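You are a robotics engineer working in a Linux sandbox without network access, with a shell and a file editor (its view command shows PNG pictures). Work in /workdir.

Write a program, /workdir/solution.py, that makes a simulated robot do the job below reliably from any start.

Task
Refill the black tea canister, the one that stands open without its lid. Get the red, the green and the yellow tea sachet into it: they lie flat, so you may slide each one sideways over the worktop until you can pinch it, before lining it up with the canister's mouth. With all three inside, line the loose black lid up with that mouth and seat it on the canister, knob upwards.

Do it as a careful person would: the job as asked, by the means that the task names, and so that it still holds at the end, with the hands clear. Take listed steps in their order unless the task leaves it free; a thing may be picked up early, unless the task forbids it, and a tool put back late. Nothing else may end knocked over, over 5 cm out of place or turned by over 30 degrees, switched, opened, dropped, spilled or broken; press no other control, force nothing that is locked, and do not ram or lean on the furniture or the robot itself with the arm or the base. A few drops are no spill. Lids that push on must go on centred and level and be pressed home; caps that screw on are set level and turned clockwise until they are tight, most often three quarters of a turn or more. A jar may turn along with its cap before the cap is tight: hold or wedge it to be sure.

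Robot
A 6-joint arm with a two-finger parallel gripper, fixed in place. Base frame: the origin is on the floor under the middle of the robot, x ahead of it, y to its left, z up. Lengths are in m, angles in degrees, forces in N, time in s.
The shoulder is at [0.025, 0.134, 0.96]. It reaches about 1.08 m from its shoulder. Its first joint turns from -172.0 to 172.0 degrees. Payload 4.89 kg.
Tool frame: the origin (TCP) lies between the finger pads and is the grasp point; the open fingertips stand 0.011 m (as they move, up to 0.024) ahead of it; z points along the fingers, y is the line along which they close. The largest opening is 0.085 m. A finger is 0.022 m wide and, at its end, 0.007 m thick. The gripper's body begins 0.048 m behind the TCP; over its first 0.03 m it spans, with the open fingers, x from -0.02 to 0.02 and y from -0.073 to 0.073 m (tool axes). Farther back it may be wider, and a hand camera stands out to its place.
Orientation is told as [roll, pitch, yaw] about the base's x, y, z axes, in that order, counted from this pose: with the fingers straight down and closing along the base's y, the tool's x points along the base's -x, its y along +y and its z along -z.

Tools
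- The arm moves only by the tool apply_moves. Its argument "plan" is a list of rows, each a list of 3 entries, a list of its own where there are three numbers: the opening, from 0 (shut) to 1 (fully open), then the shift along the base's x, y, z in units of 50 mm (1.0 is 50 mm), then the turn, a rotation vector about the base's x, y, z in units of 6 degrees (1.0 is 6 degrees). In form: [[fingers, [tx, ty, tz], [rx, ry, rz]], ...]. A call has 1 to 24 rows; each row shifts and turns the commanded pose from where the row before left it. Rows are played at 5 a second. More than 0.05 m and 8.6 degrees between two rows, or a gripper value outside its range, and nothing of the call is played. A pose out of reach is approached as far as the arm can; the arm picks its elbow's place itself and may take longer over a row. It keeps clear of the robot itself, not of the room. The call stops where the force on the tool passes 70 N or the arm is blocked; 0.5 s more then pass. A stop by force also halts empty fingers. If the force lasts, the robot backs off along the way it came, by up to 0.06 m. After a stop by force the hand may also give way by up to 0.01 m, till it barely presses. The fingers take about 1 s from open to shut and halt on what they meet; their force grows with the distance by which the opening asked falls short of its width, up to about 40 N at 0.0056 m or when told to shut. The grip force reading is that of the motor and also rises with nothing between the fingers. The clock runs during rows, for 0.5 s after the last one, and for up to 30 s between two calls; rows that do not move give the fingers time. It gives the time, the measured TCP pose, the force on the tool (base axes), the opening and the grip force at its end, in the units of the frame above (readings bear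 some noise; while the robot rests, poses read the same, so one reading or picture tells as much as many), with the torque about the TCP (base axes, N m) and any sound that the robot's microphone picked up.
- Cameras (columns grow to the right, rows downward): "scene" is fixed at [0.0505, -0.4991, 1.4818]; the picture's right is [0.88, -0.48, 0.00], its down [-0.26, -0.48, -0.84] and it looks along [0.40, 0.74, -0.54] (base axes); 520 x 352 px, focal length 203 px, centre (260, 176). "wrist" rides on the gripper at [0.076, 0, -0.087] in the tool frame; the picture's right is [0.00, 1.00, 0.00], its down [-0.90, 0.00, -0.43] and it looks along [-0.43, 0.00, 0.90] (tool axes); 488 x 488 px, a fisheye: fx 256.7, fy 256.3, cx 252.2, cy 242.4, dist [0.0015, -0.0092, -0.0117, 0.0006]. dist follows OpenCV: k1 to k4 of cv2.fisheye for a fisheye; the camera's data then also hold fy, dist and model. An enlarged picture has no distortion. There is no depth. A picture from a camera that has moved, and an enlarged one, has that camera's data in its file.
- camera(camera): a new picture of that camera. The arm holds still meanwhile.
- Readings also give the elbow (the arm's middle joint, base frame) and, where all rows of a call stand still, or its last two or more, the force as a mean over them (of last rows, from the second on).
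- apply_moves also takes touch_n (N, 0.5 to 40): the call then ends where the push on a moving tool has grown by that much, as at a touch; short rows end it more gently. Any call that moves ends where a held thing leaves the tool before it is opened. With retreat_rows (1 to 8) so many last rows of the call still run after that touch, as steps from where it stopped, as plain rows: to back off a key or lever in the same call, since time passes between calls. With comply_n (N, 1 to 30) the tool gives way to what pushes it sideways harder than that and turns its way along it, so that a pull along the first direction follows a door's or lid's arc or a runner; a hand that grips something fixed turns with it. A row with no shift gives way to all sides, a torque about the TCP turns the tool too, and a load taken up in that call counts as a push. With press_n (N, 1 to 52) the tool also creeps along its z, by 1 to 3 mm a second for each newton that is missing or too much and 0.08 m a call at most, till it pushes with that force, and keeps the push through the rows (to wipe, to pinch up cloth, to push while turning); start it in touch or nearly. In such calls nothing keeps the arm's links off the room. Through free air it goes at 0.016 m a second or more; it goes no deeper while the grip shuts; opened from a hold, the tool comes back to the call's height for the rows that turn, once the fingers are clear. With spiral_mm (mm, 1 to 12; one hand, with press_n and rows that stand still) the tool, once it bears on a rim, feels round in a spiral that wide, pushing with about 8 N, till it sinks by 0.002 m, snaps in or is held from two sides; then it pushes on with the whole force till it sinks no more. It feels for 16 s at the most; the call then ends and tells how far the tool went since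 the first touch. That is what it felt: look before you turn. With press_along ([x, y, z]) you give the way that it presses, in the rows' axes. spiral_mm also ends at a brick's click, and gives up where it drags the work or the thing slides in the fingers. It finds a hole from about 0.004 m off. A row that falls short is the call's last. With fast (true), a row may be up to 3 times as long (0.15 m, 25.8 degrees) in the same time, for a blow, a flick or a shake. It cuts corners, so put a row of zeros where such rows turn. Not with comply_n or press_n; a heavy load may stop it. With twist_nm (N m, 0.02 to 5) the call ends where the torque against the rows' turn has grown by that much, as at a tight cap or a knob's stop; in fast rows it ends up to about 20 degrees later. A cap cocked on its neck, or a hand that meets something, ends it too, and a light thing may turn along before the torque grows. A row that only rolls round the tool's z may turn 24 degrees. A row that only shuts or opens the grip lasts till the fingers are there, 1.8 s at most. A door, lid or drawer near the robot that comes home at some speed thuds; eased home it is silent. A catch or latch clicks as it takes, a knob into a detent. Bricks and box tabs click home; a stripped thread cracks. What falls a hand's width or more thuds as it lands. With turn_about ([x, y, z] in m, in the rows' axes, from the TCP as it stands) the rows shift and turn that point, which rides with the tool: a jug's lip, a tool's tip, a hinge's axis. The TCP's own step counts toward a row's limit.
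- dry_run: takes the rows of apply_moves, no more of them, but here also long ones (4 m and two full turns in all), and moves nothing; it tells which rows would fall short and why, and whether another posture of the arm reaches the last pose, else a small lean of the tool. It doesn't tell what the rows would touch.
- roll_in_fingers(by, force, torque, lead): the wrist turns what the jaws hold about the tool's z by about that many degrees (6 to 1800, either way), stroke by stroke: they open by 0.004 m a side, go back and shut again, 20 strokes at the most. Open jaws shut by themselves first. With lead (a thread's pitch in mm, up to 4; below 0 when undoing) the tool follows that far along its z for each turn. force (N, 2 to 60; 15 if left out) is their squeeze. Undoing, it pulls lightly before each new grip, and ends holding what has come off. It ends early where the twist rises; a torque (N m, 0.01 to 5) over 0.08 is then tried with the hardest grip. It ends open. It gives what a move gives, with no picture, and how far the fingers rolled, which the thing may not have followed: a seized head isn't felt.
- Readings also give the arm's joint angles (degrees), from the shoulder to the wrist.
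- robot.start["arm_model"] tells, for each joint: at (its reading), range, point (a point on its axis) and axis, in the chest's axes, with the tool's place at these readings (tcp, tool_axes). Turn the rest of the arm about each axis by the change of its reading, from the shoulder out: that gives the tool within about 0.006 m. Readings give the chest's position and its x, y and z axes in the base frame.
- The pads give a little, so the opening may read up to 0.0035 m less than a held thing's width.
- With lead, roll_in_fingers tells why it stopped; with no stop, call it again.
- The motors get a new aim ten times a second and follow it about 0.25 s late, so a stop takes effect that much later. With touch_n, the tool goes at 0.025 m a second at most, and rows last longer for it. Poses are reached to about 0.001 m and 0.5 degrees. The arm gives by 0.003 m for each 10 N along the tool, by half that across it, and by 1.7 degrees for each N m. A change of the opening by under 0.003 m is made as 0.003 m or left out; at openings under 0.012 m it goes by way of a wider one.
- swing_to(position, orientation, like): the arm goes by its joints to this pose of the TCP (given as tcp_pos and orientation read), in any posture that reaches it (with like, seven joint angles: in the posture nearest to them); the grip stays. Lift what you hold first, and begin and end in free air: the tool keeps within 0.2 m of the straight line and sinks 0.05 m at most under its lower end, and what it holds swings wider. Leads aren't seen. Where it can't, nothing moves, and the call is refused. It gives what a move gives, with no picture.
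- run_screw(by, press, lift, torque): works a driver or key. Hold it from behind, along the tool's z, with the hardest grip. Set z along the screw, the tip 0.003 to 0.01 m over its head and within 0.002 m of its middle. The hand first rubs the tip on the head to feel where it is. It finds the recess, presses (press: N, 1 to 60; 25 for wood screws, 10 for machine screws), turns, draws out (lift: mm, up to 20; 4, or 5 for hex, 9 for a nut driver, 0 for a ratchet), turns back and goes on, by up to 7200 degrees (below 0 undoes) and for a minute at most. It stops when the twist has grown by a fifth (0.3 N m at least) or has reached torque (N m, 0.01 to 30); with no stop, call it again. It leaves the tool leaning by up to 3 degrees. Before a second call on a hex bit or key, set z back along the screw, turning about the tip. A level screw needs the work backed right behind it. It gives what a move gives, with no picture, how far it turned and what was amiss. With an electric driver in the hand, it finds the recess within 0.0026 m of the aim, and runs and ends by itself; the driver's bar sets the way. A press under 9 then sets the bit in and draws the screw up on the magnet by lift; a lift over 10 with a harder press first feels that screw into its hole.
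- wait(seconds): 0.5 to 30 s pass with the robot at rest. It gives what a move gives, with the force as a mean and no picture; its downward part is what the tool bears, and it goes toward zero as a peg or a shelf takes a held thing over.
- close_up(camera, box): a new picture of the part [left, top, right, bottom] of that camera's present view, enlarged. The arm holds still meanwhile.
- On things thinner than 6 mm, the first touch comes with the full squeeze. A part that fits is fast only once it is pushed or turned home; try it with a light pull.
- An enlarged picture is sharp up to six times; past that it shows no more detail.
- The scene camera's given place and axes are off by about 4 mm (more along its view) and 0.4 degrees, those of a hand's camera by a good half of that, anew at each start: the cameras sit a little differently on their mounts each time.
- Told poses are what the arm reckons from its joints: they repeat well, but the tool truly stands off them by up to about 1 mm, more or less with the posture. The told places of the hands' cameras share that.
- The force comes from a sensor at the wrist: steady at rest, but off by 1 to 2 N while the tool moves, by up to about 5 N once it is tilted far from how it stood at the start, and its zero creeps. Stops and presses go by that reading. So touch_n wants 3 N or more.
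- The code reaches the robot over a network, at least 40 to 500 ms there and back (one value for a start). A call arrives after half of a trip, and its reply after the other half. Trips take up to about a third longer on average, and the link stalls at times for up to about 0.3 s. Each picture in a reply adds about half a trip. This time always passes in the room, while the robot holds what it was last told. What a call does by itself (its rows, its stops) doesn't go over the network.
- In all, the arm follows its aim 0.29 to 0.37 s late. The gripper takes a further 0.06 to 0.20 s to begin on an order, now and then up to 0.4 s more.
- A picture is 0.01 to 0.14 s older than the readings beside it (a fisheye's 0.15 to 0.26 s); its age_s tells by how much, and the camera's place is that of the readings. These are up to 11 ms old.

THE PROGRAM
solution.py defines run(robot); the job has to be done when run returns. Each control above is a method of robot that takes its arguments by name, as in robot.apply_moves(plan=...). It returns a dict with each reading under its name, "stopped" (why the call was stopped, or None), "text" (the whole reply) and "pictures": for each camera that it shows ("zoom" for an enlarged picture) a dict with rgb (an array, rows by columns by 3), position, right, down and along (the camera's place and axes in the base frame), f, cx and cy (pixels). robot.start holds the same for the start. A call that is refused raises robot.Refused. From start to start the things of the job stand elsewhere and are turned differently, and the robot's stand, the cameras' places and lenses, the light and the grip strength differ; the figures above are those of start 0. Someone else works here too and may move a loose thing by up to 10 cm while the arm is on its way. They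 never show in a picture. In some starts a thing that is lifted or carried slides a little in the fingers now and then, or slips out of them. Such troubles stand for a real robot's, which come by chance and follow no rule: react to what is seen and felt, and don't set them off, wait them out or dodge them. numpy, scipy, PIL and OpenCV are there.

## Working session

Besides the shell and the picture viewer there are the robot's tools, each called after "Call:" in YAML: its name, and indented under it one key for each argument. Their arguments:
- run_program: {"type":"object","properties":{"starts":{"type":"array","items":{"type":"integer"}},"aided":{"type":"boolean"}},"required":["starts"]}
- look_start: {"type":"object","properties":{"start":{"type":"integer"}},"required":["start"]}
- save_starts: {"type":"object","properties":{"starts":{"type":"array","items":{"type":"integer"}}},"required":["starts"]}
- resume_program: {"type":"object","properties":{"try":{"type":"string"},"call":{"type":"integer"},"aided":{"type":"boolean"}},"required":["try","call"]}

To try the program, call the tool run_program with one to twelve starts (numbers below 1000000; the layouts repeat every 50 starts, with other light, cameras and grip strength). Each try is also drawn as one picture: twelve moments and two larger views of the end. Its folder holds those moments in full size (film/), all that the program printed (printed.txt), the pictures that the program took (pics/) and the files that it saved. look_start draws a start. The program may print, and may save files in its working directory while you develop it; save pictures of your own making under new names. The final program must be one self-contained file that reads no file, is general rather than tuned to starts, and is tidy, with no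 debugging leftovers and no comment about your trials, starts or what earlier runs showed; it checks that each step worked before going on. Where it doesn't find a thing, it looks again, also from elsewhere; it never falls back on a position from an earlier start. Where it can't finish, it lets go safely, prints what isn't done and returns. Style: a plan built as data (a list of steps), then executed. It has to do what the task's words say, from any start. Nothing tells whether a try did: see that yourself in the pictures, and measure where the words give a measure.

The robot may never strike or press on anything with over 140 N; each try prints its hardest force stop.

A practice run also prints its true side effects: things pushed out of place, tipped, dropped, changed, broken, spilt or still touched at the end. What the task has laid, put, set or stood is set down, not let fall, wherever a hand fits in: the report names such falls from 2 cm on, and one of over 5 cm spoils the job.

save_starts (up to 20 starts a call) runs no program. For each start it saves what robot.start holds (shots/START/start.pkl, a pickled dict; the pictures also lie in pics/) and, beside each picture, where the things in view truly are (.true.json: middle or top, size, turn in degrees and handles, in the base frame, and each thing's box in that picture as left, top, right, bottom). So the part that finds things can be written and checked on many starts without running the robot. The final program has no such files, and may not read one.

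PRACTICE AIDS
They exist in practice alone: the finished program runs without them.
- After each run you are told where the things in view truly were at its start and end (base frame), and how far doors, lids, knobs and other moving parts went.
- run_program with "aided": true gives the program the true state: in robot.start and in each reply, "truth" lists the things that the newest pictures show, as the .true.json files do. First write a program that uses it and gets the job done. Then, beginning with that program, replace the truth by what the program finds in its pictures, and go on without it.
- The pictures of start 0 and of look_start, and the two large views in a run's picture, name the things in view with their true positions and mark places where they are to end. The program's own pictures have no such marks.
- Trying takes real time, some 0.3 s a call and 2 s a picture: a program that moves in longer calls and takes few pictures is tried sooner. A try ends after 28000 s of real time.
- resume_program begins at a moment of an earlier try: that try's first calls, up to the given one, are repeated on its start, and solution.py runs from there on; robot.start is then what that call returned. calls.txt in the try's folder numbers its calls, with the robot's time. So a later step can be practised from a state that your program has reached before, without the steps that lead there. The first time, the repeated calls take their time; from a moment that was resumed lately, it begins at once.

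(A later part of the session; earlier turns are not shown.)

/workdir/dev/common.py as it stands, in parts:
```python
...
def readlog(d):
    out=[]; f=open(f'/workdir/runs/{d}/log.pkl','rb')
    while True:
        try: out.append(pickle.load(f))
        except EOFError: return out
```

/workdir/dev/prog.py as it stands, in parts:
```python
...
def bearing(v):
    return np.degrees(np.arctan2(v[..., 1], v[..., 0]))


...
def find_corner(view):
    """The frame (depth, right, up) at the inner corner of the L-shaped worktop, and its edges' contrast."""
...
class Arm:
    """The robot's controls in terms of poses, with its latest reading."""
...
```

Call:
run_program:
  starts: [51,53,56,58,60,63,69,72,77,79,81,84]
  aided: false

```text
start 51: the program ran to its end; ended at 261 s after 111 calls; force stops 0; side effects: none; picture: runs/028_start51/film.png
truly, at the start (base frame, m): black tea sachet middle [0.471, 0.505, 0.912], turned -45.0 degrees; tea canister middle [0.694, 0.502, 0.982], turned 11.0 degrees; green tea sachet middle [0.551, 0.387, 0.912], turned 67.0 degrees; camomile sachet middle [0.809, 0.406, 0.912], turned -133.0 degrees; tea canister lid middle [0.896, 0.293, 0.934], turned -83.0 degrees
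truly, at the end (base frame, m): tea canister middle [0.694, 0.499, 0.982], turned 12.0 degrees; tea canister lid middle [0.694, 0.498, 1.071], turned -48.0 degrees; sugar canister lid middle [0.99, 0.566, 1.071], turned -45.0 degrees; sugar canister middle [0.99, 0.566, 0.982], turned -45.0 degrees; kettle switch middle [0.938, 0.184, 0.948], turned to 0.0 degrees (shut 0.0, open 14.0); coffee canister lid middle [1.103, 0.467, 1.071], turned -45.0 degrees; kettle lid middle [1.043, 0.152, 1.125], turned to -0.0 degrees (shut 0.0, open 82.0)
truly, parts that move: dishwasher program dial turns from 0 (shut) to 240 (open) degrees: -0 at the start, -0 to -0 on the way, -0 at the end; kettle switch turns from 0 (shut) to 14 (open) degrees: 0 at the start, 0 to 0 on the way, 0 at the end; kettle lid turns from 0 (shut) to 82 (open) degrees: -0 at the start, -0 to -0 on the way, -0 at the end; right sink cupboard door turns from 0 (shut) to 95 (open) degrees: 0 at the start, 0 to 0 on the way, 0 at the end; dishwasher power button slides from 0 (shut) to 2 (open) mm: -0 at the start, -0 to -0 on the way, -0 at the end
Done: the worktop is surveyed.
Done: the red sachet is in the canister.
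Done: the green sachet is in the canister.
Done: the yellow sachet is in the canister.
Done: the lid is seated.
Done: the hand is clear.

start 53: the program ran to its end; ended at 221 s after 103 calls; force stops 0; side effects: none; picture: runs/028_start53/film.png
truly, at the start (base frame, m): black tea sachet middle [0.594, 0.326, 0.912], turned -143.0 degrees; tea canister middle [0.652, 0.451, 0.982], turned -45.0 degrees; green tea sachet middle [0.53, 0.506, 0.912], turned 130.0 degrees; camomile sachet middle [0.773, 0.379, 0.912], turned -96.0 degrees; tea canister lid middle [0.834, 0.21, 0.934], turned -47.0 degrees
truly, at the end (base frame, m): tea canister middle [0.652, 0.449, 0.982], turned -44.0 degrees; tea canister lid middle [0.653, 0.448, 1.071], turned 2.0 degrees; sugar canister lid middle [0.954, 0.531, 1.071], turned -45.0 degrees; sugar canister middle [0.954, 0.531, 0.982], turned -45.0 degrees; coffee canister lid middle [1.068, 0.432, 1.071], turned -45.0 degrees; kettle switch middle [0.902, 0.148, 0.948], turned to 0.0 degrees (shut 0.0, open 14.0); kettle lid middle [1.008, 0.116, 1.125], turned to -0.0 degrees (shut 0.0, open 82.0)
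truly, parts that move: dishwasher program dial turns from 0 (shut) to 240 (open) degrees: -0 at the start, -0 to -0 on the way, -0 at the end; kettle switch turns from 0 (shut) to 14 (open) degrees: 0 at the start, 0 to 0 on the way, 0 at the end; kettle lid turns from 0 (shut) to 82 (open) degrees: -0 at the start, -0 to -0 on the way, -0 at the end; dishwasher power button slides from 0 (shut) to 2 (open) mm: -0 at the start, -0 to -0 on the way, -0 at the end; right sink cupboard door turns from 0 (shut) to 95 (open) degrees: 0 at the start, 0 to 0 on the way, 0 at the end
Done: the worktop is surveyed.
Done: the red sachet is in the canister.
Done: the green sachet is in the canister.
Done: the yellow sachet is in the canister.
Done: the lid is seated.
Done: the hand is clear.

start 56: the program ran to its end; ended at 250 s after 106 calls; force stops 0; side effects: none; picture: runs/028_start56/film.png
truly, at the start (base frame, m): black tea sachet middle [0.559, 0.337, 0.912], turned -63.0 degrees; tea canister middle [0.783, 0.501, 0.982], turned 51.0 degrees; green tea sachet middle [0.757, 0.223, 0.912], turned -144.0 degrees; camomile sachet middle [0.695, 0.385, 0.912], turned 27.0 degrees; tea canister lid middle [0.94, 0.185, 0.934], turned -56.0 degrees
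truly, at the end (base frame, m): tea canister middle [0.781, 0.5, 0.982], turned 51.0 degrees; tea canister lid middle [0.781, 0.499, 1.071], turned -56.0 degrees; sugar canister lid middle [1.025, 0.46, 1.071], turned -45.0 degrees; sugar canister middle [1.025, 0.46, 0.982], turned -45.0 degrees; coffee canister lid middle [1.138, 0.361, 1.071], turned -45.0 degrees; kettle switch middle [0.973, 0.077, 0.948], turned to 0.0 degrees (shut 0.0, open 14.0); kettle lid middle [1.078, 0.045, 1.125], turned to -0.0 degrees (shut 0.0, open 82.0)
truly, parts that move: dishwasher program dial turns from 0 (shut) to 240 (open) degrees: -0 at the start, -0 to -0 on the way, -0 at the end; kettle switch turns from 0 (shut) to 14 (open) degrees: 0 at the start, 0 to 0 on the way, 0 at the end; kettle lid turns from 0 (shut) to 82 (open) degrees: -0 at the start, -0 to -0 on the way, -0 at the end; dishwasher power button slides from 0 (shut) to 2 (open) mm: -0 at the start, -0 to -0 on the way, -0 at the end; right sink cupboard door turns from 0 (shut) to 95 (open) degrees: 0 at the start, 0 to 0 on the way, 0 at the end
Done: the worktop is surveyed.
Done: the red sachet is in the canister.
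Done: the green sachet is in the canister.
Done: the yellow sachet is in the canister.
Done: the lid is seated.
Done: the hand is clear.

start 58: the program ran to its end; ended at 251 s after 108 calls; force stops 0; side effects: none; picture: runs/028_start58/film.png
truly, at the start (base frame, m): black tea sachet middle [0.575, 0.431, 0.912], turned -150.0 degrees; tea canister middle [0.679, 0.536, 0.982], turned 47.0 degrees; green tea sachet middle [0.65, 0.241, 0.912], turned -11.0 degrees; camomile sachet middle [0.794, 0.253, 0.912], turned -45.0 degrees; tea canister lid middle [0.749, 0.153, 0.934], turned 139.0 degrees
truly, at the end (base frame, m): tea canister middle [0.677, 0.534, 0.982], turned 47.0 degrees; tea canister lid middle [0.677, 0.533, 1.071], turned 139.0 degrees; sugar canister lid middle [0.99, 0.495, 1.071], turned -45.0 degrees; sugar canister middle [0.99, 0.495, 0.982], turned -45.0 degrees; coffee canister lid middle [1.103, 0.396, 1.071], turned -45.0 degrees; kettle switch middle [0.938, 0.113, 0.948], turned to 0.0 degrees (shut 0.0, open 14.0); kettle lid middle [1.043, 0.081, 1.125], turned to -0.0 degrees (shut 0.0, open 82.0)
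truly, parts that move: dishwasher program dial turns from 0 (shut) to 240 (open) degrees: -0 at the start, -0 to -0 on the way, -0 at the end; kettle switch turns from 0 (shut) to 14 (open) degrees: 0 at the start, 0 to 0 on the way, 0 at the end; kettle lid turns from 0 (shut) to 82 (open) degrees: -0 at the start, -0 to -0 on the way, -0 at the end; right sink cupboard door turns from 0 (shut) to 95 (open) degrees: 0 at the start, 0 to 0 on the way, 0 at the end; dishwasher power button slides from 0 (shut) to 2 (open) mm: -0 at the start, -0 to -0 on the way, -0 at the end
Done: the worktop is surveyed.
Done: the red sachet is in the canister.
Done: the green sachet is in the canister.
Done: the yellow sachet is in the canister.
Done: the lid is seated.
Done: the hand is clear.

start 60: the program ran to its end; ended at 34 s after 22 calls; force stops 0; side effects: none; picture: runs/028_start60/film.png
truly, at the start (base frame, m): black tea sachet middle [0.465, 0.47, 0.912], turned -179.0 degrees; tea canister middle [0.632, 0.4, 0.982], turned -45.0 degrees; green tea sachet middle [0.611, 0.242, 0.912], turned 149.0 degrees; camomile sachet middle [0.724, 0.489, 0.912], turned 129.0 degrees; tea canister lid middle [0.79, 0.262, 0.934], turned -67.0 degrees
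truly, at the end (base frame, m): black tea sachet middle [0.465, 0.47, 0.912], turned -179.0 degrees; tea canister middle [0.632, 0.4, 0.982], turned -45.0 degrees; green tea sachet middle [0.611, 0.242, 0.912], turned 149.0 degrees; camomile sachet middle [0.724, 0.489, 0.912], turned 129.0 degrees; tea canister lid middle [0.79, 0.262, 0.934], turned -67.0 degrees
Setback: a move ended early: it fell short.
Setback: a move ended early: it fell short.
Setback: a move ended early: it fell short.
Setback: a move ended early: it fell short.
Setback: a move ended early: it fell short.
Setback: a move ended early: it fell short.
Setback: a move ended early: it fell short.
Setback: a move ended early: it fell short.
Setback: a move ended early: it fell short.
Setback: a move ended early: it fell short.
NOT DONE: the worktop is surveyed.
NOT DONE: the red sachet is in the canister.
NOT DONE: the green sachet is in the canister.
NOT DONE: the yellow sachet is in the canister.
NOT DONE: the lid is seated.
NOT DONE: the hand is clear.

start 63: the program ran to its end; ended at 761 s after 246 calls; force stops 0; side effects: none; picture: runs/028_start63/film.png
truly, at the start (base frame, m): black tea sachet middle [0.687, 0.556, 0.912], turned -156.0 degrees; tea canister middle [0.725, 0.386, 0.982], turned -63.0 degrees; green tea sachet middle [0.528, 0.42, 0.912], turned 146.0 degrees; camomile sachet middle [0.826, 0.291, 0.912], turned -45.0 degrees; tea canister lid middle [0.941, 0.362, 0.934], turned -53.0 degrees
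truly, at the end (base frame, m): black tea sachet middle [0.779, 0.382, 0.912], turned -45.0 degrees; tea canister middle [0.688, 0.319, 0.982], turned -67.0 degrees; green tea sachet middle [0.688, 0.319, 0.916], turned -133.0 degrees; camomile sachet middle [0.689, 0.318, 0.921], turned 45.0 degrees; tea canister lid middle [0.941, 0.362, 0.934], turned -53.0 degrees; sugar canister lid middle [1.025, 0.531, 1.071], turned -45.0 degrees; sugar canister middle [1.025, 0.531, 0.982], turned -45.0 degrees; kettle switch middle [0.973, 0.148, 0.948], turned to 0.0 degrees (shut 0.0, open 14.0); coffee canister lid middle [1.138, 0.432, 1.071], turned -45.0 degrees; kettle lid middle [1.078, 0.116, 1.125], turned to -0.0 degrees (shut 0.0, open 82.0)
truly, parts that move: dishwasher program dial turns from 0 (shut) to 240 (open) degrees: -0 at the start, -0 to -0 on the way, -0 at the end; kettle switch turns from 0 (shut) to 14 (open) degrees: 0 at the start, 0 to 0 on the way, 0 at the end; kettle lid turns from 0 (shut) to 82 (open) degrees: -0 at the start, -0 to -0 on the way, -0 at the end; right sink cupboard door turns from 0 (shut) to 95 (open) degrees: 0 at the start, 0 to 0 on the way, 0 at the end
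Done: the worktop is surveyed.
Setback: a move ended early: stopped in row 6: the held thing left the tool; the commanded pose is now the measured one.
Setback: the canister is no longer where it was.
Setback: a move ended early: stopped in row 19: the held thing left the tool; the commanded pose is now the measured one.
Setback: nothing was felt where a touch was due.
Setback: nothing was felt where a touch was due.
Setback: nothing was felt where a touch was due.
Setback: nothing was felt where a touch was due.
Setback: nothing was felt where a touch was due.
Setback: nothing was felt where a touch was due.
Setback: nothing was felt where a touch was due.
NOT DONE: the red sachet is in the canister.
Done: the green sachet is in the canister.
Done: the yellow sachet is in the canister.
NOT DONE: the lid is seated.
Done: the hand is clear.

start 69: the program ran to its end; ended at 227 s after 102 calls; force stops 0; side effects: none; picture: runs/028_start69/film.png
truly, at the start (base frame, m): black tea sachet middle [0.467, 0.507, 0.912], turned -46.0 degrees; tea canister middle [0.645, 0.629, 0.982], turned -76.0 degrees; green tea sachet middle [0.653, 0.286, 0.912], turned -107.0 degrees; camomile sachet middle [0.556, 0.426, 0.912], turned -178.0 degrees; tea canister lid middle [0.821, 0.453, 0.934], turned 52.0 degrees
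truly, at the end (base frame, m): tea canister middle [0.645, 0.628, 0.982], turned -77.0 degrees; tea canister lid middle [0.644, 0.626, 1.071], turned 51.0 degrees; sugar canister lid middle [0.99, 0.566, 1.071], turned -45.0 degrees; sugar canister middle [0.99, 0.566, 0.982], turned -45.0 degrees; kettle switch middle [0.938, 0.183, 0.948], turned to 0.0 degrees (shut 0.0, open 14.0); coffee canister lid middle [1.103, 0.467, 1.071], turned -45.0 degrees; kettle lid middle [1.043, 0.151, 1.125], turned to -0.0 degrees (shut 0.0, open 82.0)
truly, parts that move: dishwasher program dial turns from 0 (shut) to 240 (open) degrees: -0 at the start, -0 to -0 on the way, -0 at the end; kettle switch turns from 0 (shut) to 14 (open) degrees: 0 at the start, 0 to 0 on the way, 0 at the end; kettle lid turns from 0 (shut) to 82 (open) degrees: -0 at the start, -0 to -0 on the way, -0 at the end; right sink cupboard door turns from 0 (shut) to 95 (open) degrees: 0 at the start, 0 to 0 on the way, 0 at the end; dishwasher power button slides from 0 (shut) to 2 (open) mm: -0 at the start, -0 to -0 on the way, -0 at the end
Done: the worktop is surveyed.
Done: the red sachet is in the canister.
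Done: the green sachet is in the canister.
Done: the yellow sachet is in the canister.
Done: the lid is seated.
Done: the hand is clear.

start 72: the program ran to its end; ended at 293 s after 121 calls; force stops 0; side effects: none; picture: runs/028_start72/film.png
truly, at the start (base frame, m): black tea sachet middle [0.525, 0.318, 0.912], turned -102.0 degrees; tea canister middle [0.628, 0.476, 0.982], turned 153.0 degrees; green tea sachet middle [0.442, 0.4, 0.912], turned -46.0 degrees; camomile sachet middle [0.637, 0.178, 0.912], turned 41.0 degrees; tea canister lid middle [0.762, 0.103, 0.934], turned -40.0 degrees
truly, at the end (base frame, m): tea canister middle [0.628, 0.474, 0.982], turned 152.0 degrees; tea canister lid middle [0.628, 0.473, 1.071], turned -40.0 degrees; sugar canister lid middle [0.954, 0.46, 1.071], turned -45.0 degrees; sugar canister middle [0.954, 0.46, 0.982], turned -45.0 degrees; coffee canister lid middle [1.068, 0.361, 1.071], turned -45.0 degrees; kettle switch middle [0.902, 0.077, 0.948], turned to 0.0 degrees (shut 0.0, open 14.0); kettle lid middle [1.008, 0.046, 1.125], turned to -0.0 degrees (shut 0.0, open 82.0)
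truly, parts that move: dishwasher program dial turns from 0 (shut) to 240 (open) degrees: -0 at the start, -0 to -0 on the way, -0 at the end; kettle switch turns from 0 (shut) to 14 (open) degrees: 0 at the start, 0 to 0 on the way, 0 at the end; kettle lid turns from 0 (shut) to 82 (open) degrees: -0 at the start, -0 to -0 on the way, -0 at the end; dishwasher power button slides from 0 (shut) to 2 (open) mm: -0 at the start, -0 to -0 on the way, -0 at the end
Done: the worktop is surveyed.
Setback: a move ended early: stopped in row 10: the held thing left the tool; the commanded pose is now the measured one.
Done: the red sachet is in the canister.
Done: the green sachet is in the canister.
Done: the yellow sachet is in the canister.
Done: the lid is seated.
Done: the hand is clear.

start 77: the program ran to its end; ended at 264 s after 110 calls; force stops 0; side effects: none; picture: runs/028_start77/film.png
truly, at the start (base frame, m): black tea sachet middle [0.566, 0.331, 0.912], turned 79.0 degrees; tea canister middle [0.772, 0.546, 0.982], turned -45.0 degrees; green tea sachet middle [0.655, 0.603, 0.912], turned -33.0 degrees; camomile sachet middle [0.663, 0.43, 0.912], turned -159.0 degrees; tea canister lid middle [0.889, 0.241, 0.934], turned 45.0 degrees
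truly, at the end (base frame, m): tea canister middle [0.77, 0.543, 0.982], turned -44.0 degrees; tea canister lid middle [0.771, 0.543, 1.071], turned 45.0 degrees; sugar canister lid middle [0.99, 0.495, 1.071], turned -45.0 degrees; sugar canister middle [0.99, 0.495, 0.982], turned -45.0 degrees; coffee canister lid middle [1.103, 0.396, 1.071], turned -45.0 degrees; kettle switch middle [0.938, 0.113, 0.948], turned to 0.0 degrees (shut 0.0, open 14.0); kettle lid middle [1.043, 0.081, 1.125], turned to -0.0 degrees (shut 0.0, open 82.0)
truly, parts that move: dishwasher program dial turns from 0 (shut) to 240 (open) degrees: -0 at the start, -0 to -0 on the way, -0 at the end; kettle switch turns from 0 (shut) to 14 (open) degrees: 0 at the start, 0 to 0 on the way, 0 at the end; kettle lid turns from 0 (shut) to 82 (open) degrees: -0 at the start, -0 to -0 on the way, -0 at the end; dishwasher power button slides from 0 (shut) to 2 (open) mm: -0 at the start, -0 to -0 on the way, -0 at the end
Done: the worktop is surveyed.
Done: the red sachet is in the canister.
Done: the green sachet is in the canister.
Done: the yellow sachet is in the canister.
Done: the lid is seated.
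Done: the hand is clear.

start 79: the program ran to its end; ended at 353 s after 138 calls; force stops 0; side effects: none; picture: runs/028_start79/film.png
truly, at the start (base frame, m): black tea sachet middle [0.832, 0.479, 0.912], turned -69.0 degrees; tea canister middle [0.744, 0.584, 0.982], turned -44.0 degrees; green tea sachet middle [0.739, 0.347, 0.912], turned -82.0 degrees; camomile sachet middle [0.775, 0.229, 0.912], turned -93.0 degrees; tea canister lid middle [0.885, 0.129, 0.934], turned -106.0 degrees
truly, at the end (base frame, m): tea canister middle [0.744, 0.581, 0.982], turned -44.0 degrees; tea canister lid middle [0.745, 0.58, 1.071], turned -106.0 degrees; sugar canister lid middle [1.061, 0.495, 1.071], turned -45.0 degrees; sugar canister middle [1.061, 0.495, 0.982], turned -45.0 degrees; kettle switch middle [1.008, 0.112, 0.948], turned to 0.0 degrees (shut 0.0, open 14.0)
truly, parts that move: dishwasher program dial turns from 0 (shut) to 240 (open) degrees: -0 at the start, -0 to -0 on the way, -0 at the end; kettle switch turns from 0 (shut) to 14 (open) degrees: 0 at the start, 0 to 0 on the way, 0 at the end; kettle lid turns from 0 (shut) to 82 (open) degrees: -0 at the start, -0 to -0 on the way, -0 at the end; dishwasher power button slides from 0 (shut) to 2 (open) mm: -0 at the start, -0 to -0 on the way, -0 at the end
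Done: the worktop is surveyed.
Done: the red sachet is in the canister.
Done: the green sachet is in the canister.
Done: the yellow sachet is in the canister.
Done: the lid is seated.
Done: the hand is clear.

start 81: the program ran to its end; ended at 270 s after 107 calls; force stops 0; side effects: none; picture: runs/028_start81/film.png
truly, at the start (base frame, m): black tea sachet middle [0.556, 0.391, 0.912], turned -31.0 degrees; tea canister middle [0.772, 0.617, 0.982], turned -45.0 degrees; green tea sachet middle [0.657, 0.538, 0.912], turned 64.0 degrees; camomile sachet middle [0.733, 0.376, 0.912], turned 170.0 degrees; tea canister lid middle [0.836, 0.201, 0.934], turned -158.0 degrees
truly, at the end (base frame, m): tea canister middle [0.771, 0.614, 0.982], turned -45.0 degrees; tea canister lid middle [0.771, 0.613, 1.071], turned -155.0 degrees; sugar canister lid middle [0.99, 0.566, 1.071], turned -45.0 degrees; sugar canister middle [0.99, 0.566, 0.982], turned -45.0 degrees; kettle switch middle [0.938, 0.184, 0.948], turned to 0.0 degrees (shut 0.0, open 14.0); coffee canister lid middle [1.103, 0.467, 1.071], turned -45.0 degrees; kettle lid middle [1.043, 0.152, 1.125], turned to -0.0 degrees (shut 0.0, open 82.0)
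truly, parts that move: dishwasher program dial turns from 0 (shut) to 240 (open) degrees: -0 at the start, -0 to -0 on the way, -0 at the end; kettle switch turns from 0 (shut) to 14 (open) degrees: 0 at the start, 0 to 0 on the way, 0 at the end; kettle lid turns from 0 (shut) to 82 (open) degrees: -0 at the start, -0 to -0 on the way, -0 at the end; dishwasher power button slides from 0 (shut) to 2 (open) mm: -0 at the start, -0 to -0 on the way, -0 at the end
Done: the worktop is surveyed.
Done: the red sachet is in the canister.
Done: the green sachet is in the canister.
Done: the yellow sachet is in the canister.
Done: the lid is seated.
Done: the hand is clear.

start 84: the program ran to its end; ended at 230 s after 105 calls; force stops 0; side effects: none; picture: runs/028_start84/film.png
truly, at the start (base frame, m): black tea sachet middle [0.526, 0.419, 0.912], turned 158.0 degrees; tea canister middle [0.622, 0.525, 0.982], turned 42.0 degrees; green tea sachet middle [0.606, 0.364, 0.912], turned 42.0 degrees; camomile sachet middle [0.795, 0.383, 0.912], turned -151.0 degrees; tea canister lid middle [0.774, 0.217, 0.934], turned -42.0 degrees
truly, at the end (base frame, m): tea canister middle [0.622, 0.523, 0.982], turned 41.0 degrees; tea canister lid middle [0.621, 0.521, 1.071], turned -42.0 degrees; sugar canister lid middle [1.025, 0.53, 1.071], turned -45.0 degrees; sugar canister middle [1.025, 0.53, 0.982], turned -45.0 degrees; kettle switch middle [0.973, 0.148, 0.948], turned to 0.0 degrees (shut 0.0, open 14.0); coffee canister lid middle [1.138, 0.431, 1.071], turned -45.0 degrees
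truly, parts that move: dishwasher program dial turns from 0 (shut) to 240 (open) degrees: -0 at the start, -0 to -0 on the way, -0 at the end; kettle lid turns from 0 (shut) to 82 (open) degrees: -0 at the start, -0 to -0 on the way, -0 at the end; kettle switch turns from 0 (shut) to 14 (open) degrees: 0 at the start, 0 to 0 on the way, 0 at the end; dishwasher power button slides from 0 (shut) to 2 (open) mm: -0 at the start, -0 to -0 on the way, -0 at the end; right sink cupboard door turns from 0 (shut) to 95 (open) degrees: 0 at the start, 0 to 0 on the way, 0 at the end
Done: the worktop is surveyed.
Done: the red sachet is in the canister.
Done: the green sachet is in the canister.
Done: the yellow sachet is in the canister.
Done: the lid is seated.
Done: the hand is clear.
```

```bash
cd /workdir/dev; cat show.py; python3 show.py 028_start60 0 8; cat ../runs/028_start60/calls.txt | head -30
```

```text
import sys
from common import *
L=readlog(sys.argv[1]); a=int(sys.argv[2]) if len(sys.argv)>2 else 0; b=int(sys.argv[3]) if len(sys.argv)>3 else 999
for i,(n,k,r) in enumerate(L):
    if not a<=i<=b: continue
    if 'tcp_pos' in r:
        print(i,r['clock'],len(k.get('plan',[])),{x[:6]:y for x,y in k.items() if x not in('plan','press_along')} or '',r['tcp_pos'],r['orientation'][1:],'F',r['force'][2],'op',r['opening'],r['grip_force'],(r.get('stopped') or '')[:int(sys.argv[4]) if len(sys.argv)>4 else 20])
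    else: print(i,n)
0 0.0 0  [0.1022, 0.3738, 1.337] [0.0, -0.1] F 0.0 op 0.0851 0.1 
1 2.3 12  [0.1793, 0.3211, 1.3174] [0.2, 5.9] F 0.1 op 0.0851 0.1 
2 3.4 8  [0.1793, 0.3212, 1.3173] [0.1, 5.9] F 0.0 op 0.0851 0.2 
3 5.4 10  [0.1793, 0.3212, 1.3174] [0.1, 5.9] F -0.3 op 0.0851 0.0 
4 6.5 8  [0.1793, 0.3212, 1.3174] [0.1, 5.9] F -0.2 op 0.0851 0.1 
5 8.4 10  [0.1793, 0.3212, 1.3174] [0.1, 5.9] F 0.0 op 0.0851 0.1 
6 9.5 8  [0.1793, 0.3212, 1.3174] [0.1, 5.9] F -0.2 op 0.0851 0.0 
7 11.4 10  [0.1793, 0.3212, 1.3174] [0.1, 5.9] F 0.0 op 0.0851 0.2 
8 12.5 8  [0.1793, 0.3212, 1.3174] [0.1, 5.9] F -0.2 op 0.0851 0.2 
1 2.3 s apply_moves
2 3.4 s apply_moves
3 5.4 s apply_moves
4 6.5 s apply_moves
5 8.4 s apply_moves
6 9.5 s apply_moves
7 11.4 s apply_moves
8 12.5 s apply_moves
9 14.4 s apply_moves
10 15.5 s apply_moves
11 17.4 s apply_moves
12 18.5 s apply_moves
13 20.4 s apply_moves
14 21.6 s apply_moves
15 23.5 s apply_moves
16 24.6 s apply_moves
17 26.5 s apply_moves
18 27.6 s apply_moves
19 29.5 s apply_moves
20 30.6 s apply_moves
21 32.1 s apply_moves
22 33.6 s apply_moves
```

View /workdir/runs/028_start60/film.png

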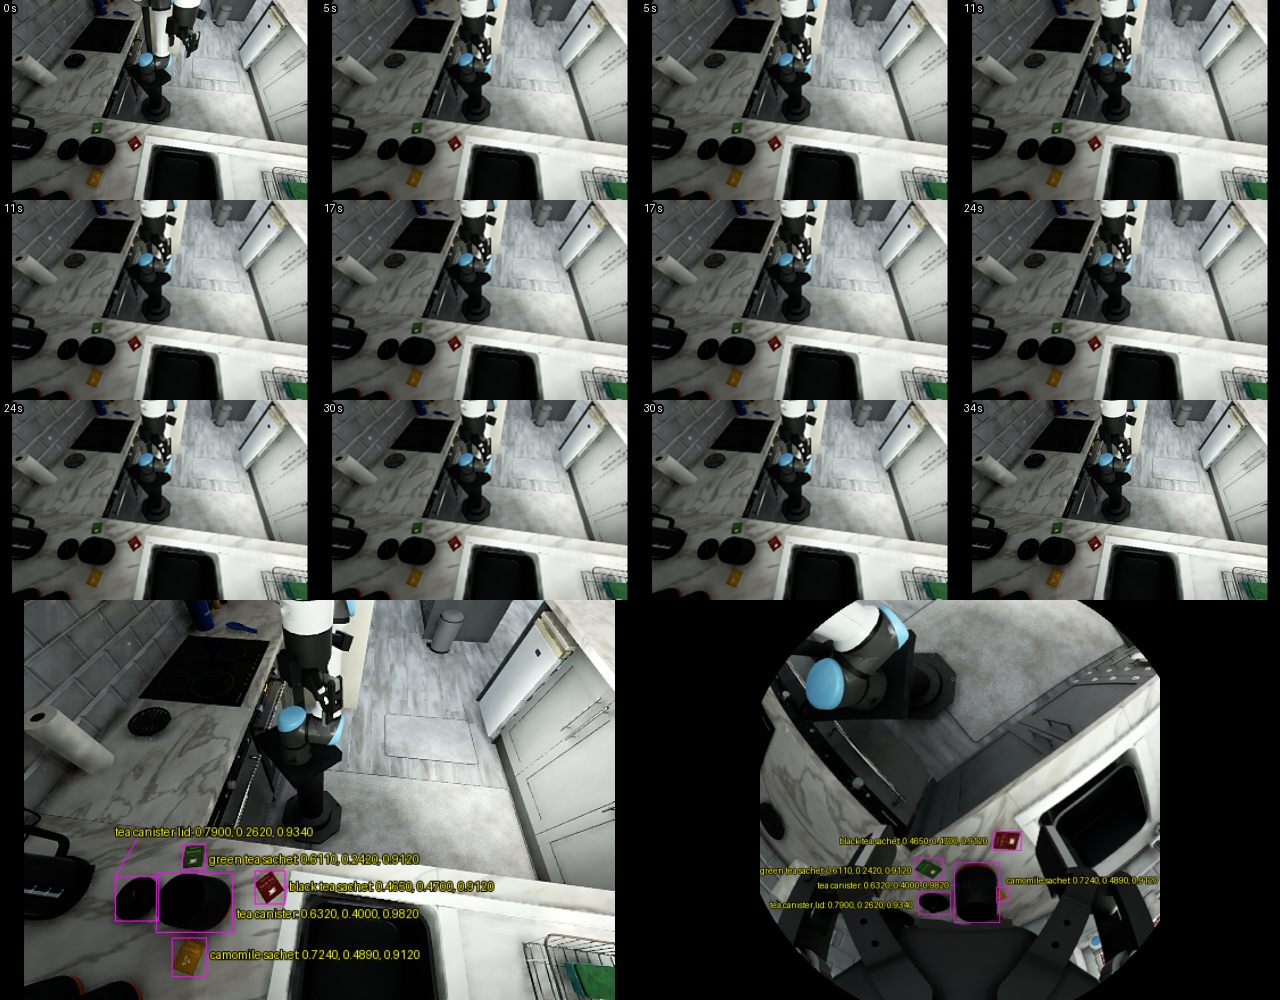

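```bash
cd /workdir/dev; cat common.py; cat > t30.py <<'E'
from common import *
import prog as P
L=readlog('028_start60')
print(L[0][2]['text'][:1500])
print(L[1][1]); print(L[1][2]['text'])
print(L[2][2]['text'])
class R: start=L[0][2]
a=P.Arm(R)
k,c=P.find_corner(a.first_view); print(k,c, P.bearing(k[1][:,0]))
E
python3 t30.py; python3 show.py 028_start63 0 250 40 | cut -c1-170 | sed -n 1,150p
```

```text
import numpy as np, cv2, json, pickle, glob
def project(p, P):
    P=np.asarray(P,float)
    d=P-np.asarray(p['position'])
    x=d@np.asarray(p['right']); y=d@np.asarray(p['down']); z=d@np.asarray(p['along'])
    if p.get('model')=='fisheye':
        r=np.hypot(x,y); th=np.arctan2(r,z); k=p['dist']
        td=th*(1+k[0]*th**2+k[1]*th**4+k[2]*th**6+k[3]*th**8)
        s=td/np.maximum(r,1e-9)
        u=p['cx']+p['f']*x*s; v=p['cy']+p['fy']*y*s
        bad=th>1.3
    else:
        u=p['cx']+p['f']*x/z; v=p['cy']+p.get('fy',p['f'])*y/z; bad=z<=0
    u=np.where(bad,-1e4,u); v=np.where(bad,-1e4,v)
    return np.stack([u,v],-1)
def ortho(p,z,x0,x1,y0,y1,res):
    xs=np.arange(x1,x0,-res); ys=np.arange(y1,y0,-res)
    X,Y=np.meshgrid(xs,ys,indexing='ij')
    uv=project(p,np.stack([X,Y,np.full_like(X,z)],-1)).astype(np.float32)
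    return cv2.remap(p['rgb'],uv[...,0],uv[...,1],cv2.INTER_CUBIC)
def load(n):
    s=pickle.load(open(f'/workdir/shots/{n}/start.pkl','rb'))
    T={}
    for c in ('scene','wrist'):
        for t in json.load(open(f'/workdir/shots/{n}/pics/000_{c}.true.json'))['things']: T[t['name']]=t
    return s,T
def rays(p,uv):
    uv=np.asarray(uv,float)
    a=(uv[...,0]-p['cx'])/p['f']; b=(uv[...,1]-p['cy'])/p.get('fy',p['f'])
    if p.get('model')=='fisheye':
        td=np.hypot(a,b); th=td.copy(); k=p['dist']
        for _ in range(12): th=td/(1+k[0]*th**2+k[1]*th**4+k[2]*th**6+k[3]*th**8)
        s=np.sin(th)/np.maximum(td,1e-9); a,b,c=a*s,b*s,np.cos(th)
    else: c=np.ones_like(a)
    d=a[...,None]*p['right']+b[...,None]*p['down']+c[...,None]*p['along']
    return d/np.linalg.norm(d,axis=-1,keepdims=True)
def onplane(p,uv,z):
    d=rays(p,uv); return p['position']+d*((z-p['position'][2])/d[...,2])[...,None]
def pk(f): return list(pickle.load(open(f,'rb'))['pictures'].values())[0]
def tri(obs):
    A=np.zeros((3,3)); b=np.zeros(3)
    for p,uv in obs:
        d=rays(p,uv); M=np.eye(3)-np.outer(d,d); A+=M; b+=M@p['position']
    return np.linalg.solve(A,b)
def readlog(d):
    out=[]; f=open(f'/workdir/runs/{d}/log.pkl','rb')
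    while True:
        try: out.append(pickle.load(f))
        except EOFError: return out
clock: 0.0
tcp_pos: [0.1022, 0.3738, 1.337]
orientation: [0.0, 0.0, -0.1]
force: [0.0, 0.0, 0.0]
moment: [0.0, 0.0, 0.0]
opening: 0.0851
grip_force: 0.1
joint angles: [62.6, -11.4, 0.0, 70.4, 58.9, 90.0, 62.7]
elbow: [0.015, -0.072, 1.377]
chest position: [0.0, -0.0001, 0.96]
chest axes: [[1.0, 0.0, 0.0], [0.0, 1.0, 0.0], [0.0, 0.0, 1.0]]
{'plan': [[1.0, [0.0, 0.0, 0.0], [0.0, 0.0, 6.998873400457461e-16]], [1.0, [0.0, 0.0, 0.0], [0.0, 0.0, 0.0]], [1.0, [0.6202944918830124, -0.4240447596575858, -0.15874999999999861], [0.0, 0.0, 0.40833333333333327]], [1.0, [0.6202944918830122, -0.4240447596575858, -0.15875000000000306], [0.0, 0.0, 0.40833333333333427]], [1.0, [0.6202944918830122, -0.4240447596575869, -0.15874999999999861], [0.0, 0.0, 0.40833333333333216]], [1.0, [0.6202944918830122, -0.4240447596575858, -0.15874999999999861], [0.0, 0.0, 0.4083333333333332]], [1.0, [0.6202944918830122, -0.4240447596575858, -0.15874999999999861], [0.0, 0.0, 0.4083333333333332]], [1.0, [0.6202944918830133, -0.42404475965758637, -0.15874999999999861], [0.0, 0.0, 0.4083333333333323]], [1.0, [0.6202944918830122, -0.42404475965758637, -0.15875000000000306], [0.0, 0.0, 0.4083333333333335]], [1.0, [0.6202944918830122, -0.4240447596575858, -0.15874999999999861], [0.0, 0.0, 0.40833333333333427]], [1.0, [0.0, 0.0, 0.0], [0.0, 0.0, 0.0]], [1.0, [0.0, 0.0, 0.0], [0.0, 0.0, 0.0]]]}
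clock: 2.3
tcp_pos: [0.1793, 0.3211, 1.3174]
orientation: [0.1, 0.2, 5.9]
force: [-0.6, -0.7, 0.1]
moment: [0.08, -0.06, 0.01]
opening: 0.0851
grip_force: 0.1
joint angles: [46.5, -17.2, 0.0, 77.6, 60.3, 89.8, 40.6]
elbow: [-0.0311, -0.086, 1.3659]
out of reach, approached as far as the arm can: row 5 (row 5: the arm would meet the robot's body; short by 0.02 m and 1.0 degrees)
joints allow a turn about the tool's z of: [130.0, -210.0]
chest position: [0.0, -0.0001, 0.96]
chest axes: [[1.0, 0.0, 0.0], [0.0, 1.0, 0.0], [0.0, 0.0, 1.0]]
clock: 3.4
tcp_pos: [0.1793, 0.3212, 1.3173]
orientation: [0.0, 0.1, 5.9]
force: [-0.7, -0.9, 0.0]
moment: [0.11, -0.08, 0.01]
opening: 0.0851
grip_force: 0.2
joint angles: [46.6, -17.1, 0.0, 77.6, 60.3, 90.0, 40.7]
elbow: [-0.0311, -0.086, 1.3659]
out of reach, approached as far as the arm can: row 1 (row 1: the arm would meet the robot's body; short by 0.035 m and 2.0 degrees)
joints allow a turn about the tool's z of: [130.0, -210.0]
chest position: [0.0, -0.0001, 0.96]
chest axes: [[1.0, 0.0, 0.0], [0.0, 1.0, 0.0], [0.0, 0.0, 1.0]]
(array([0.56158692, 0.17612533, 0.        ]), array([[ 0.71325045,  0.70090926,  0.        ],
       [ 0.70090926, -0.71325045,  0.        ],
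       [ 0.        ,  0.        ,  1.        ]])) 0.6350656 44.5
0 0.0 0  [0.3727, -0.1074, 1.3047] [0.0, -0.1] F 0.0 op 0.0853 0.1 
1 4.0 13  [0.4661, 0.2283, 1.2731] [0.0, 19.3] F -0.2 op 0.0853 0.0 
2 camera
3 8.4 15  [0.6768, -0.0139, 1.0332] [0.0, -44.7] F -0.5 op 0.0853 0.1 
4 close_up
5 14.4 22  [0.8061, 0.1896, 1.2354] [-14.9, 59.8] F -0.5 op 0.0853 0.2 
6 camera
7 17.4 10  [0.7353, 0.3797, 1.2276] [-10.0, 40.1] F 0.1 op 0.0853 0.0 
8 camera
9 20.4 10  [0.5765, 0.5297, 1.2357] [-15.2, 5.0] F 0.7 op 0.0853 0.1 
10 camera
11 29.9 9  [0.6885, 0.554, 1.1201] [-12.0, 23.9] F 0.1 op 0.0853 0.1 
12 camera
13 38.5 7 {'touch_': 6} [0.6889, 0.5551, 0.9536] [-12.0, 23.9] F 0.6 op 0.0853 0.0 
14 camera
15 41.0 6  [0.6903, 0.5557, 0.9353] [-12.0, 24.4] F 0.2 op 0.0853 0.0 
16 42.7 9 {'touch_': 4} [0.69, 0.5557, 0.9231] [-12.0, 24.4] F 1.6 op 0.0853 0.2 stopped in row 6: the force on the tool 
17 44.0 3  [0.6899, 0.5557, 0.9287] [-12.0, 23.9] F 0.1 op 0.0853 0.1 
18 46.1 5  [0.6899, 0.5558, 0.9288] [-12.0, 23.9] F 0.2 op 0.072 21.1 
19 48.0 6  [0.6896, 0.5558, 0.9589] [-12.0, 23.9] F 0.0 op 0.072 20.7 
20 50.3 23  [0.6641, 0.5441, 1.0904] [-12.1, 23.9] F 0.1 op 0.006 1.2 stopped in row 6: the held thing left th
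21 52.4 5  [0.6642, 0.5441, 1.0902] [-12.1, 23.9] F 0.3 op 0.016 0.0 
22 54.3 6  [0.6639, 0.5439, 1.1201] [-12.1, 23.9] F -0.2 op 0.016 0.1 
23 55.5 3  [0.6639, 0.5439, 1.1201] [-12.1, 23.9] F -0.1 op 0.016 0.1 
24 58.2 5  [0.6639, 0.5439, 1.1201] [-12.1, 23.9] F -0.2 op 0.0848 0.1 
25 61.9 14  [0.8063, 0.1897, 1.2365] [-14.9, 60.1] F -0.7 op 0.0848 0.0 
26 camera
27 64.9 10  [0.7356, 0.3796, 1.228] [-9.9, 40.0] F 0.1 op 0.0848 0.1 
28 camera
29 67.9 10  [0.5767, 0.529, 1.2363] [-15.3, 4.9] F 0.1 op 0.0848 0.1 
30 camera
31 77.7 24  [0.6507, 0.4777, 1.1196] [8.0, -108.3] F -0.5 op 0.0848 0.1 
32 80.0 8  [0.6839, 0.5273, 1.1192] [12.0, -127.9] F 0.0 op 0.0848 0.0 
33 camera
34 82.2 6  [0.6837, 0.5269, 1.1498] [12.0, -127.9] F -0.2 op 0.0853 0.0 
35 83.4 3  [0.6838, 0.5279, 1.1486] [12.2, -127.8] F 0.1 op 0.0848 0.0 
36 89.4 24  [0.6861, 0.3573, 1.1493] [-3.6, -20.5] F -0.3 op 0.0848 0.1 
37 94.3 21  [0.8066, 0.1881, 1.2365] [-15.2, 59.9] F -0.2 op 0.0848 0.1 
38 camera
39 97.3 10  [0.7354, 0.3803, 1.2281] [-9.9, 40.0] F -0.1 op 0.0848 0.1 
40 camera
41 100.5 10  [0.5768, 0.5289, 1.2362] [-15.2, 4.9] F 0.5 op 0.0848 0.0 
42 camera
43 112.8 24  [0.6507, 0.4781, 1.1197] [8.2, -108.2] F -0.3 op 0.0848 0.1 
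44 115.1 8  [0.682, 0.5278, 1.1192] [12.2, -128.1] F -0.4 op 0.0848 0.0 
45 camera
46 124.6 7 {'touch_': 6} [0.7075, 0.5589, 0.9538] [12.2, -128.1] F 0.0 op 0.0848 0.1 
47 camera
48 127.2 6  [0.7065, 0.558, 0.9353] [12.0, -127.7] F -0.2 op 0.0848 0.0 
49 128.9 9 {'touch_': 4} [0.7063, 0.5581, 0.9231] [11.7, -127.7] F 1.2 op 0.0853 0.5 stopped in row 5: the force on the tool 
50 130.2 3  [0.7061, 0.5583, 0.9283] [11.8, -127.7] F -0.3 op 0.0853 0.2 
51 132.3 5  [0.706, 0.558, 0.9295] [11.8, -128.0] F 2.1 op 0.072 20.9 
52 134.2 6  [0.7063, 0.5578, 0.9591] [11.6, -128.1] F -0.4 op 0.072 20.7 
53 138.8 22  [0.7396, 0.2971, 1.1202] [10.7, -58.7] F -0.1 op 0.0048 1.0 stopped in row 19: the held thing left t
54 140.9 5  [0.7398, 0.2971, 1.1201] [10.7, -58.6] F -0.1 op 0.0148 0.0 
55 142.2 3  [0.7398, 0.2971, 1.1201] [10.7, -58.6] F -0.3 op 0.0148 0.1 
56 143.6 3  [0.7398, 0.2971, 1.1201] [10.7, -58.6] F -0.4 op 0.0148 0.0 
57 146.2 5  [0.7398, 0.2971, 1.1201] [10.7, -58.6] F -0.3 op 0.0848 0.0 
58 151.5 22  [0.8065, 0.1892, 1.2354] [-15.0, 60.0] F -0.3 op 0.0848 0.1 
59 camera
60 154.6 10  [0.7353, 0.3803, 1.2277] [-9.9, 40.0] F -0.2 op 0.0848 0.0 
61 camera
62 157.7 10  [0.5763, 0.5287, 1.2358] [-15.2, 5.0] F 0.1 op 0.0848 0.1 
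63 camera
64 179.7 24  [0.5658, 0.3934, 1.12] [35.7, 102.0] F 0.9 op 0.0848 0.0 
65 182.8 12  [0.7854, 0.3672, 1.1195] [45.1, 119.8] F 1.4 op 0.0848 0.0 
66 camera
67 190.1 5  [0.7853, 0.3672, 1.1198] [45.1, 119.8] F 1.2 op 0.0 15.4 
68 196.4 6 {'touch_': 6} [0.7869, 0.3702, 0.9899] [45.1, 119.8] F 0.8 op 0.0 15.2 
69 camera
70 203.6 3 {'touch_': 6} [0.7856, 0.3684, 0.9597] [44.7, 120.1] F 1.4 op 0.0 15.5 
71 205.9 8 {'touch_': 4} [0.7866, 0.3693, 0.944] [45.1, 119.2] F 1.2 op 0.0 15.2 
72 207.8 6  [0.7858, 0.3687, 0.9658] [45.2, 121.1] F 0.7 op 0.0 15.6 
73 209.1 3  [0.786, 0.3695, 0.9742] [45.2, 119.9] F 0.8 op 0.0 15.5 
74 211.0 6  [0.7866, 0.3691, 1.1201] [45.0, 120.0] F 0.7 op 0.0 15.3 
75 213.7 5  [0.7866, 0.369, 1.1201] [45.0, 119.9] F 0.7 op 0.0848 0.1 
76 219.6 24  [0.8076, 0.1886, 1.2362] [-14.8, 60.2] F -0.5 op 0.0848 0.1 
77 220.7 2  [0.8071, 0.1887, 1.2362] [-14.7, 60.2] F -0.5 op 0.0848 0.1 
78 camera
79 223.6 10  [0.735, 0.3806, 1.2279] [-10.3, 39.7] F -0.3 op 0.0848 0.2 
80 camera
81 226.6 10  [0.5767, 0.5285, 1.2357] [-15.1, 5.1] F 0.4 op 0.0848 0.2 
82 camera
83 244.5 24  [0.5657, 0.3927, 1.1197] [35.6, 102.1] F 0.8 op 0.0848 0.1 
84 247.6 12  [0.7858, 0.3667, 1.1194] [44.9, 120.1] F 0.8 op 0.0848 0.0 
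85 camera
86 255.6 5  [0.7857, 0.3668, 1.1196] [44.9, 120.1] F 0.7 op 0.0 16.3 
87 261.9 6 {'touch_': 6} [0.7875, 0.3698, 0.9903] [44.9, 120.1] F 1.1 op 0.0 16.5 
88 camera
89 269.3 3 {'touch_': 6} [0.7861, 0.3681, 0.9599] [45.3, 119.9] F 1.6 op 0.0 16.5 
90 271.6 8 {'touch_': 4} [0.7865, 0.3692, 0.9441] [45.3, 119.1] F 1.4 op 0.0 16.3 
91 273.5 6  [0.7856, 0.3691, 0.9662] [45.0, 120.6] F 0.9 op 0.0 16.1 
92 274.8 3  [0.7864, 0.3688, 0.9734] [45.4, 120.3] F 1.2 op 0.0 16.2 
93 276.7 6  [0.7859, 0.3693, 1.1202] [45.4, 119.6] F 0.9 op 0.0 15.8 
94 279.6 5  [0.7858, 0.3694, 1.1204] [45.1, 119.8] F 1.0 op 0.0853 0.1 
95 285.4 24  [0.8069, 0.1888, 1.2359] [-14.8, 60.0] F -0.5 op 0.0853 0.0 
96 286.5 2  [0.807, 0.1888, 1.2359] [-14.8, 60.0] F -0.6 op 0.0853 0.2 
97 camera
98 289.6 10  [0.7355, 0.3798, 1.2276] [-10.2, 40.2] F -0.6 op 0.0853 0.0 
99 camera
100 292.6 10  [0.5762, 0.5287, 1.2369] [-15.0, 4.9] F 0.0 op 0.0853 0.0 
101 camera
102 312.8 24  [0.5663, 0.3939, 1.1192] [35.7, 102.0] F 0.5 op 0.0853 0.0 
103 315.9 12  [0.7839, 0.3678, 1.1191] [44.9, 119.8] F 0.7 op 0.0853 0.1 
104 camera
105 322.9 5  [0.7838, 0.368, 1.1193] [44.9, 119.7] F 0.6 op 0.0 15.8 
106 329.2 6 {'touch_': 6} [0.7875, 0.3693, 0.9909] [45.3, 120.1] F 1.3 op 0.0 15.6 
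107 camera
108 336.1 3 {'touch_': 6} [0.7863, 0.3704, 0.9596] [45.0, 119.7] F 1.2 op 0.0 15.5 
109 338.4 8 {'touch_': 4} [0.7869, 0.3707, 0.9432] [44.9, 120.0] F 1.3 op 0.0 15.8 
110 340.5 6  [0.786, 0.3695, 0.9661] [44.9, 120.6] F 0.7 op 0.0 16.2 
111 341.8 3  [0.7868, 0.3713, 0.9731] [44.9, 120.6] F 1.0 op 0.0 16.2 
112 343.7 6  [0.787, 0.3702, 1.1198] [45.0, 120.1] F 1.2 op 0.0 15.8 
113 346.6 5  [0.787, 0.3703, 1.1197] [45.0, 120.1] F 1.1 op 0.0853 0.0 
114 352.4 24  [0.8065, 0.1887, 1.2366] [-15.1, 60.0] F -0.1 op 0.0853 0.0 
115 353.5 2  [0.8066, 0.1888, 1.2362] [-15.0, 60.0] F 0.0 op 0.0853 0.1 
116 camera
117 356.5 10  [0.7355, 0.3799, 1.2275] [-10.0, 40.1] F -0.2 op 0.0853 0.0 
118 camera
119 359.6 10  [0.5766, 0.5285, 1.2367] [-15.2, 4.9] F 0.2 op 0.0853 0.1 
120 camera
121 382.2 24  [0.5657, 0.393, 1.12] [35.7, 101.6] F 0.2 op 0.0853 0.0 
122 385.3 12  [0.7824, 0.3691, 1.1192] [44.9, 120.1] F 1.2 op 0.0853 0.2 
123 camera
124 390.9 5  [0.7823, 0.3692, 1.1194] [44.9, 120.0] F 1.2 op 0.0 17.6 
125 397.2 6 {'touch_': 6} [0.7871, 0.3704, 0.9901] [44.9, 120.1] F 1.5 op 0.0 17.0 
126 camera
127 403.5 3 {'touch_': 6} [0.7872, 0.3697, 0.9597] [45.3, 119.7] F 1.6 op 0.0 17.2 
128 405.8 8 {'touch_': 4} [0.7863, 0.37, 0.9432] [45.3, 119.9] F 0.8 op 0.0 16.9 
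129 407.7 6  [0.7862, 0.3698, 0.966] [45.3, 120.5] F 0.9 op 0.0 17.2 
130 409.0 3  [0.7861, 0.3697, 0.9733] [44.9, 120.1] F 1.3 op 0.0 16.9 
131 410.9 6  [0.7865, 0.3702, 1.1196] [45.5, 119.6] F 0.9 op 0.0 16.8 
132 413.8 5  [0.7865, 0.3702, 1.1196] [45.5, 119.6] F 1.0 op 0.0853 0.1 
133 419.6 24  [0.8059, 0.1884, 1.2363] [-15.1, 60.2] F -0.9 op 0.0853 0.0 
134 420.7 2  [0.8058, 0.1885, 1.2364] [-15.0, 60.2] F -0.6 op 0.0853 0.1 
135 camera
136 423.8 10  [0.7354, 0.38, 1.228] [-9.9, 40.0] F -0.1 op 0.0853 0.1 
137 camera
138 426.9 10  [0.5766, 0.5289, 1.2357] [-15.1, 5.0] F 0.1 op 0.0853 0.1 
139 camera
140 448.1 24  [0.5657, 0.3933, 1.1204] [35.3, 101.8] F 0.6 op 0.0853 0.0 
141 451.2 12  [0.7834, 0.3674, 1.1192] [45.0, 119.8] F 1.2 op 0.0853 0.1 
142 camera
143 457.6 5  [0.7835, 0.3674, 1.1194] [45.0, 119.8] F 1.4 op 0.0 15.0 
144 463.9 6 {'touch_': 6} [0.7872, 0.3702, 0.9907] [45.0, 119.8] F 1.4 op 0.0 15.6 
145 camera
146 470.5 3 {'touch_': 6} [0.7872, 0.3699, 0.9597] [45.0, 120.3] F 1.2 op 0.0 15.3 
147 472.8 8 {'touch_': 4} [0.7864, 0.3704, 0.9426] [45.0, 119.3] F 1.5 op 0.0 14.8 
148 474.7 6  [0.786, 0.3698, 0.9659] [45.0, 120.7] F 1.1 op 0.0 15.8 
149 476.0 3  [0.7866, 0.3708, 0.973] [45.0, 119.8] F 0.9 op 0.0 15.5 
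```

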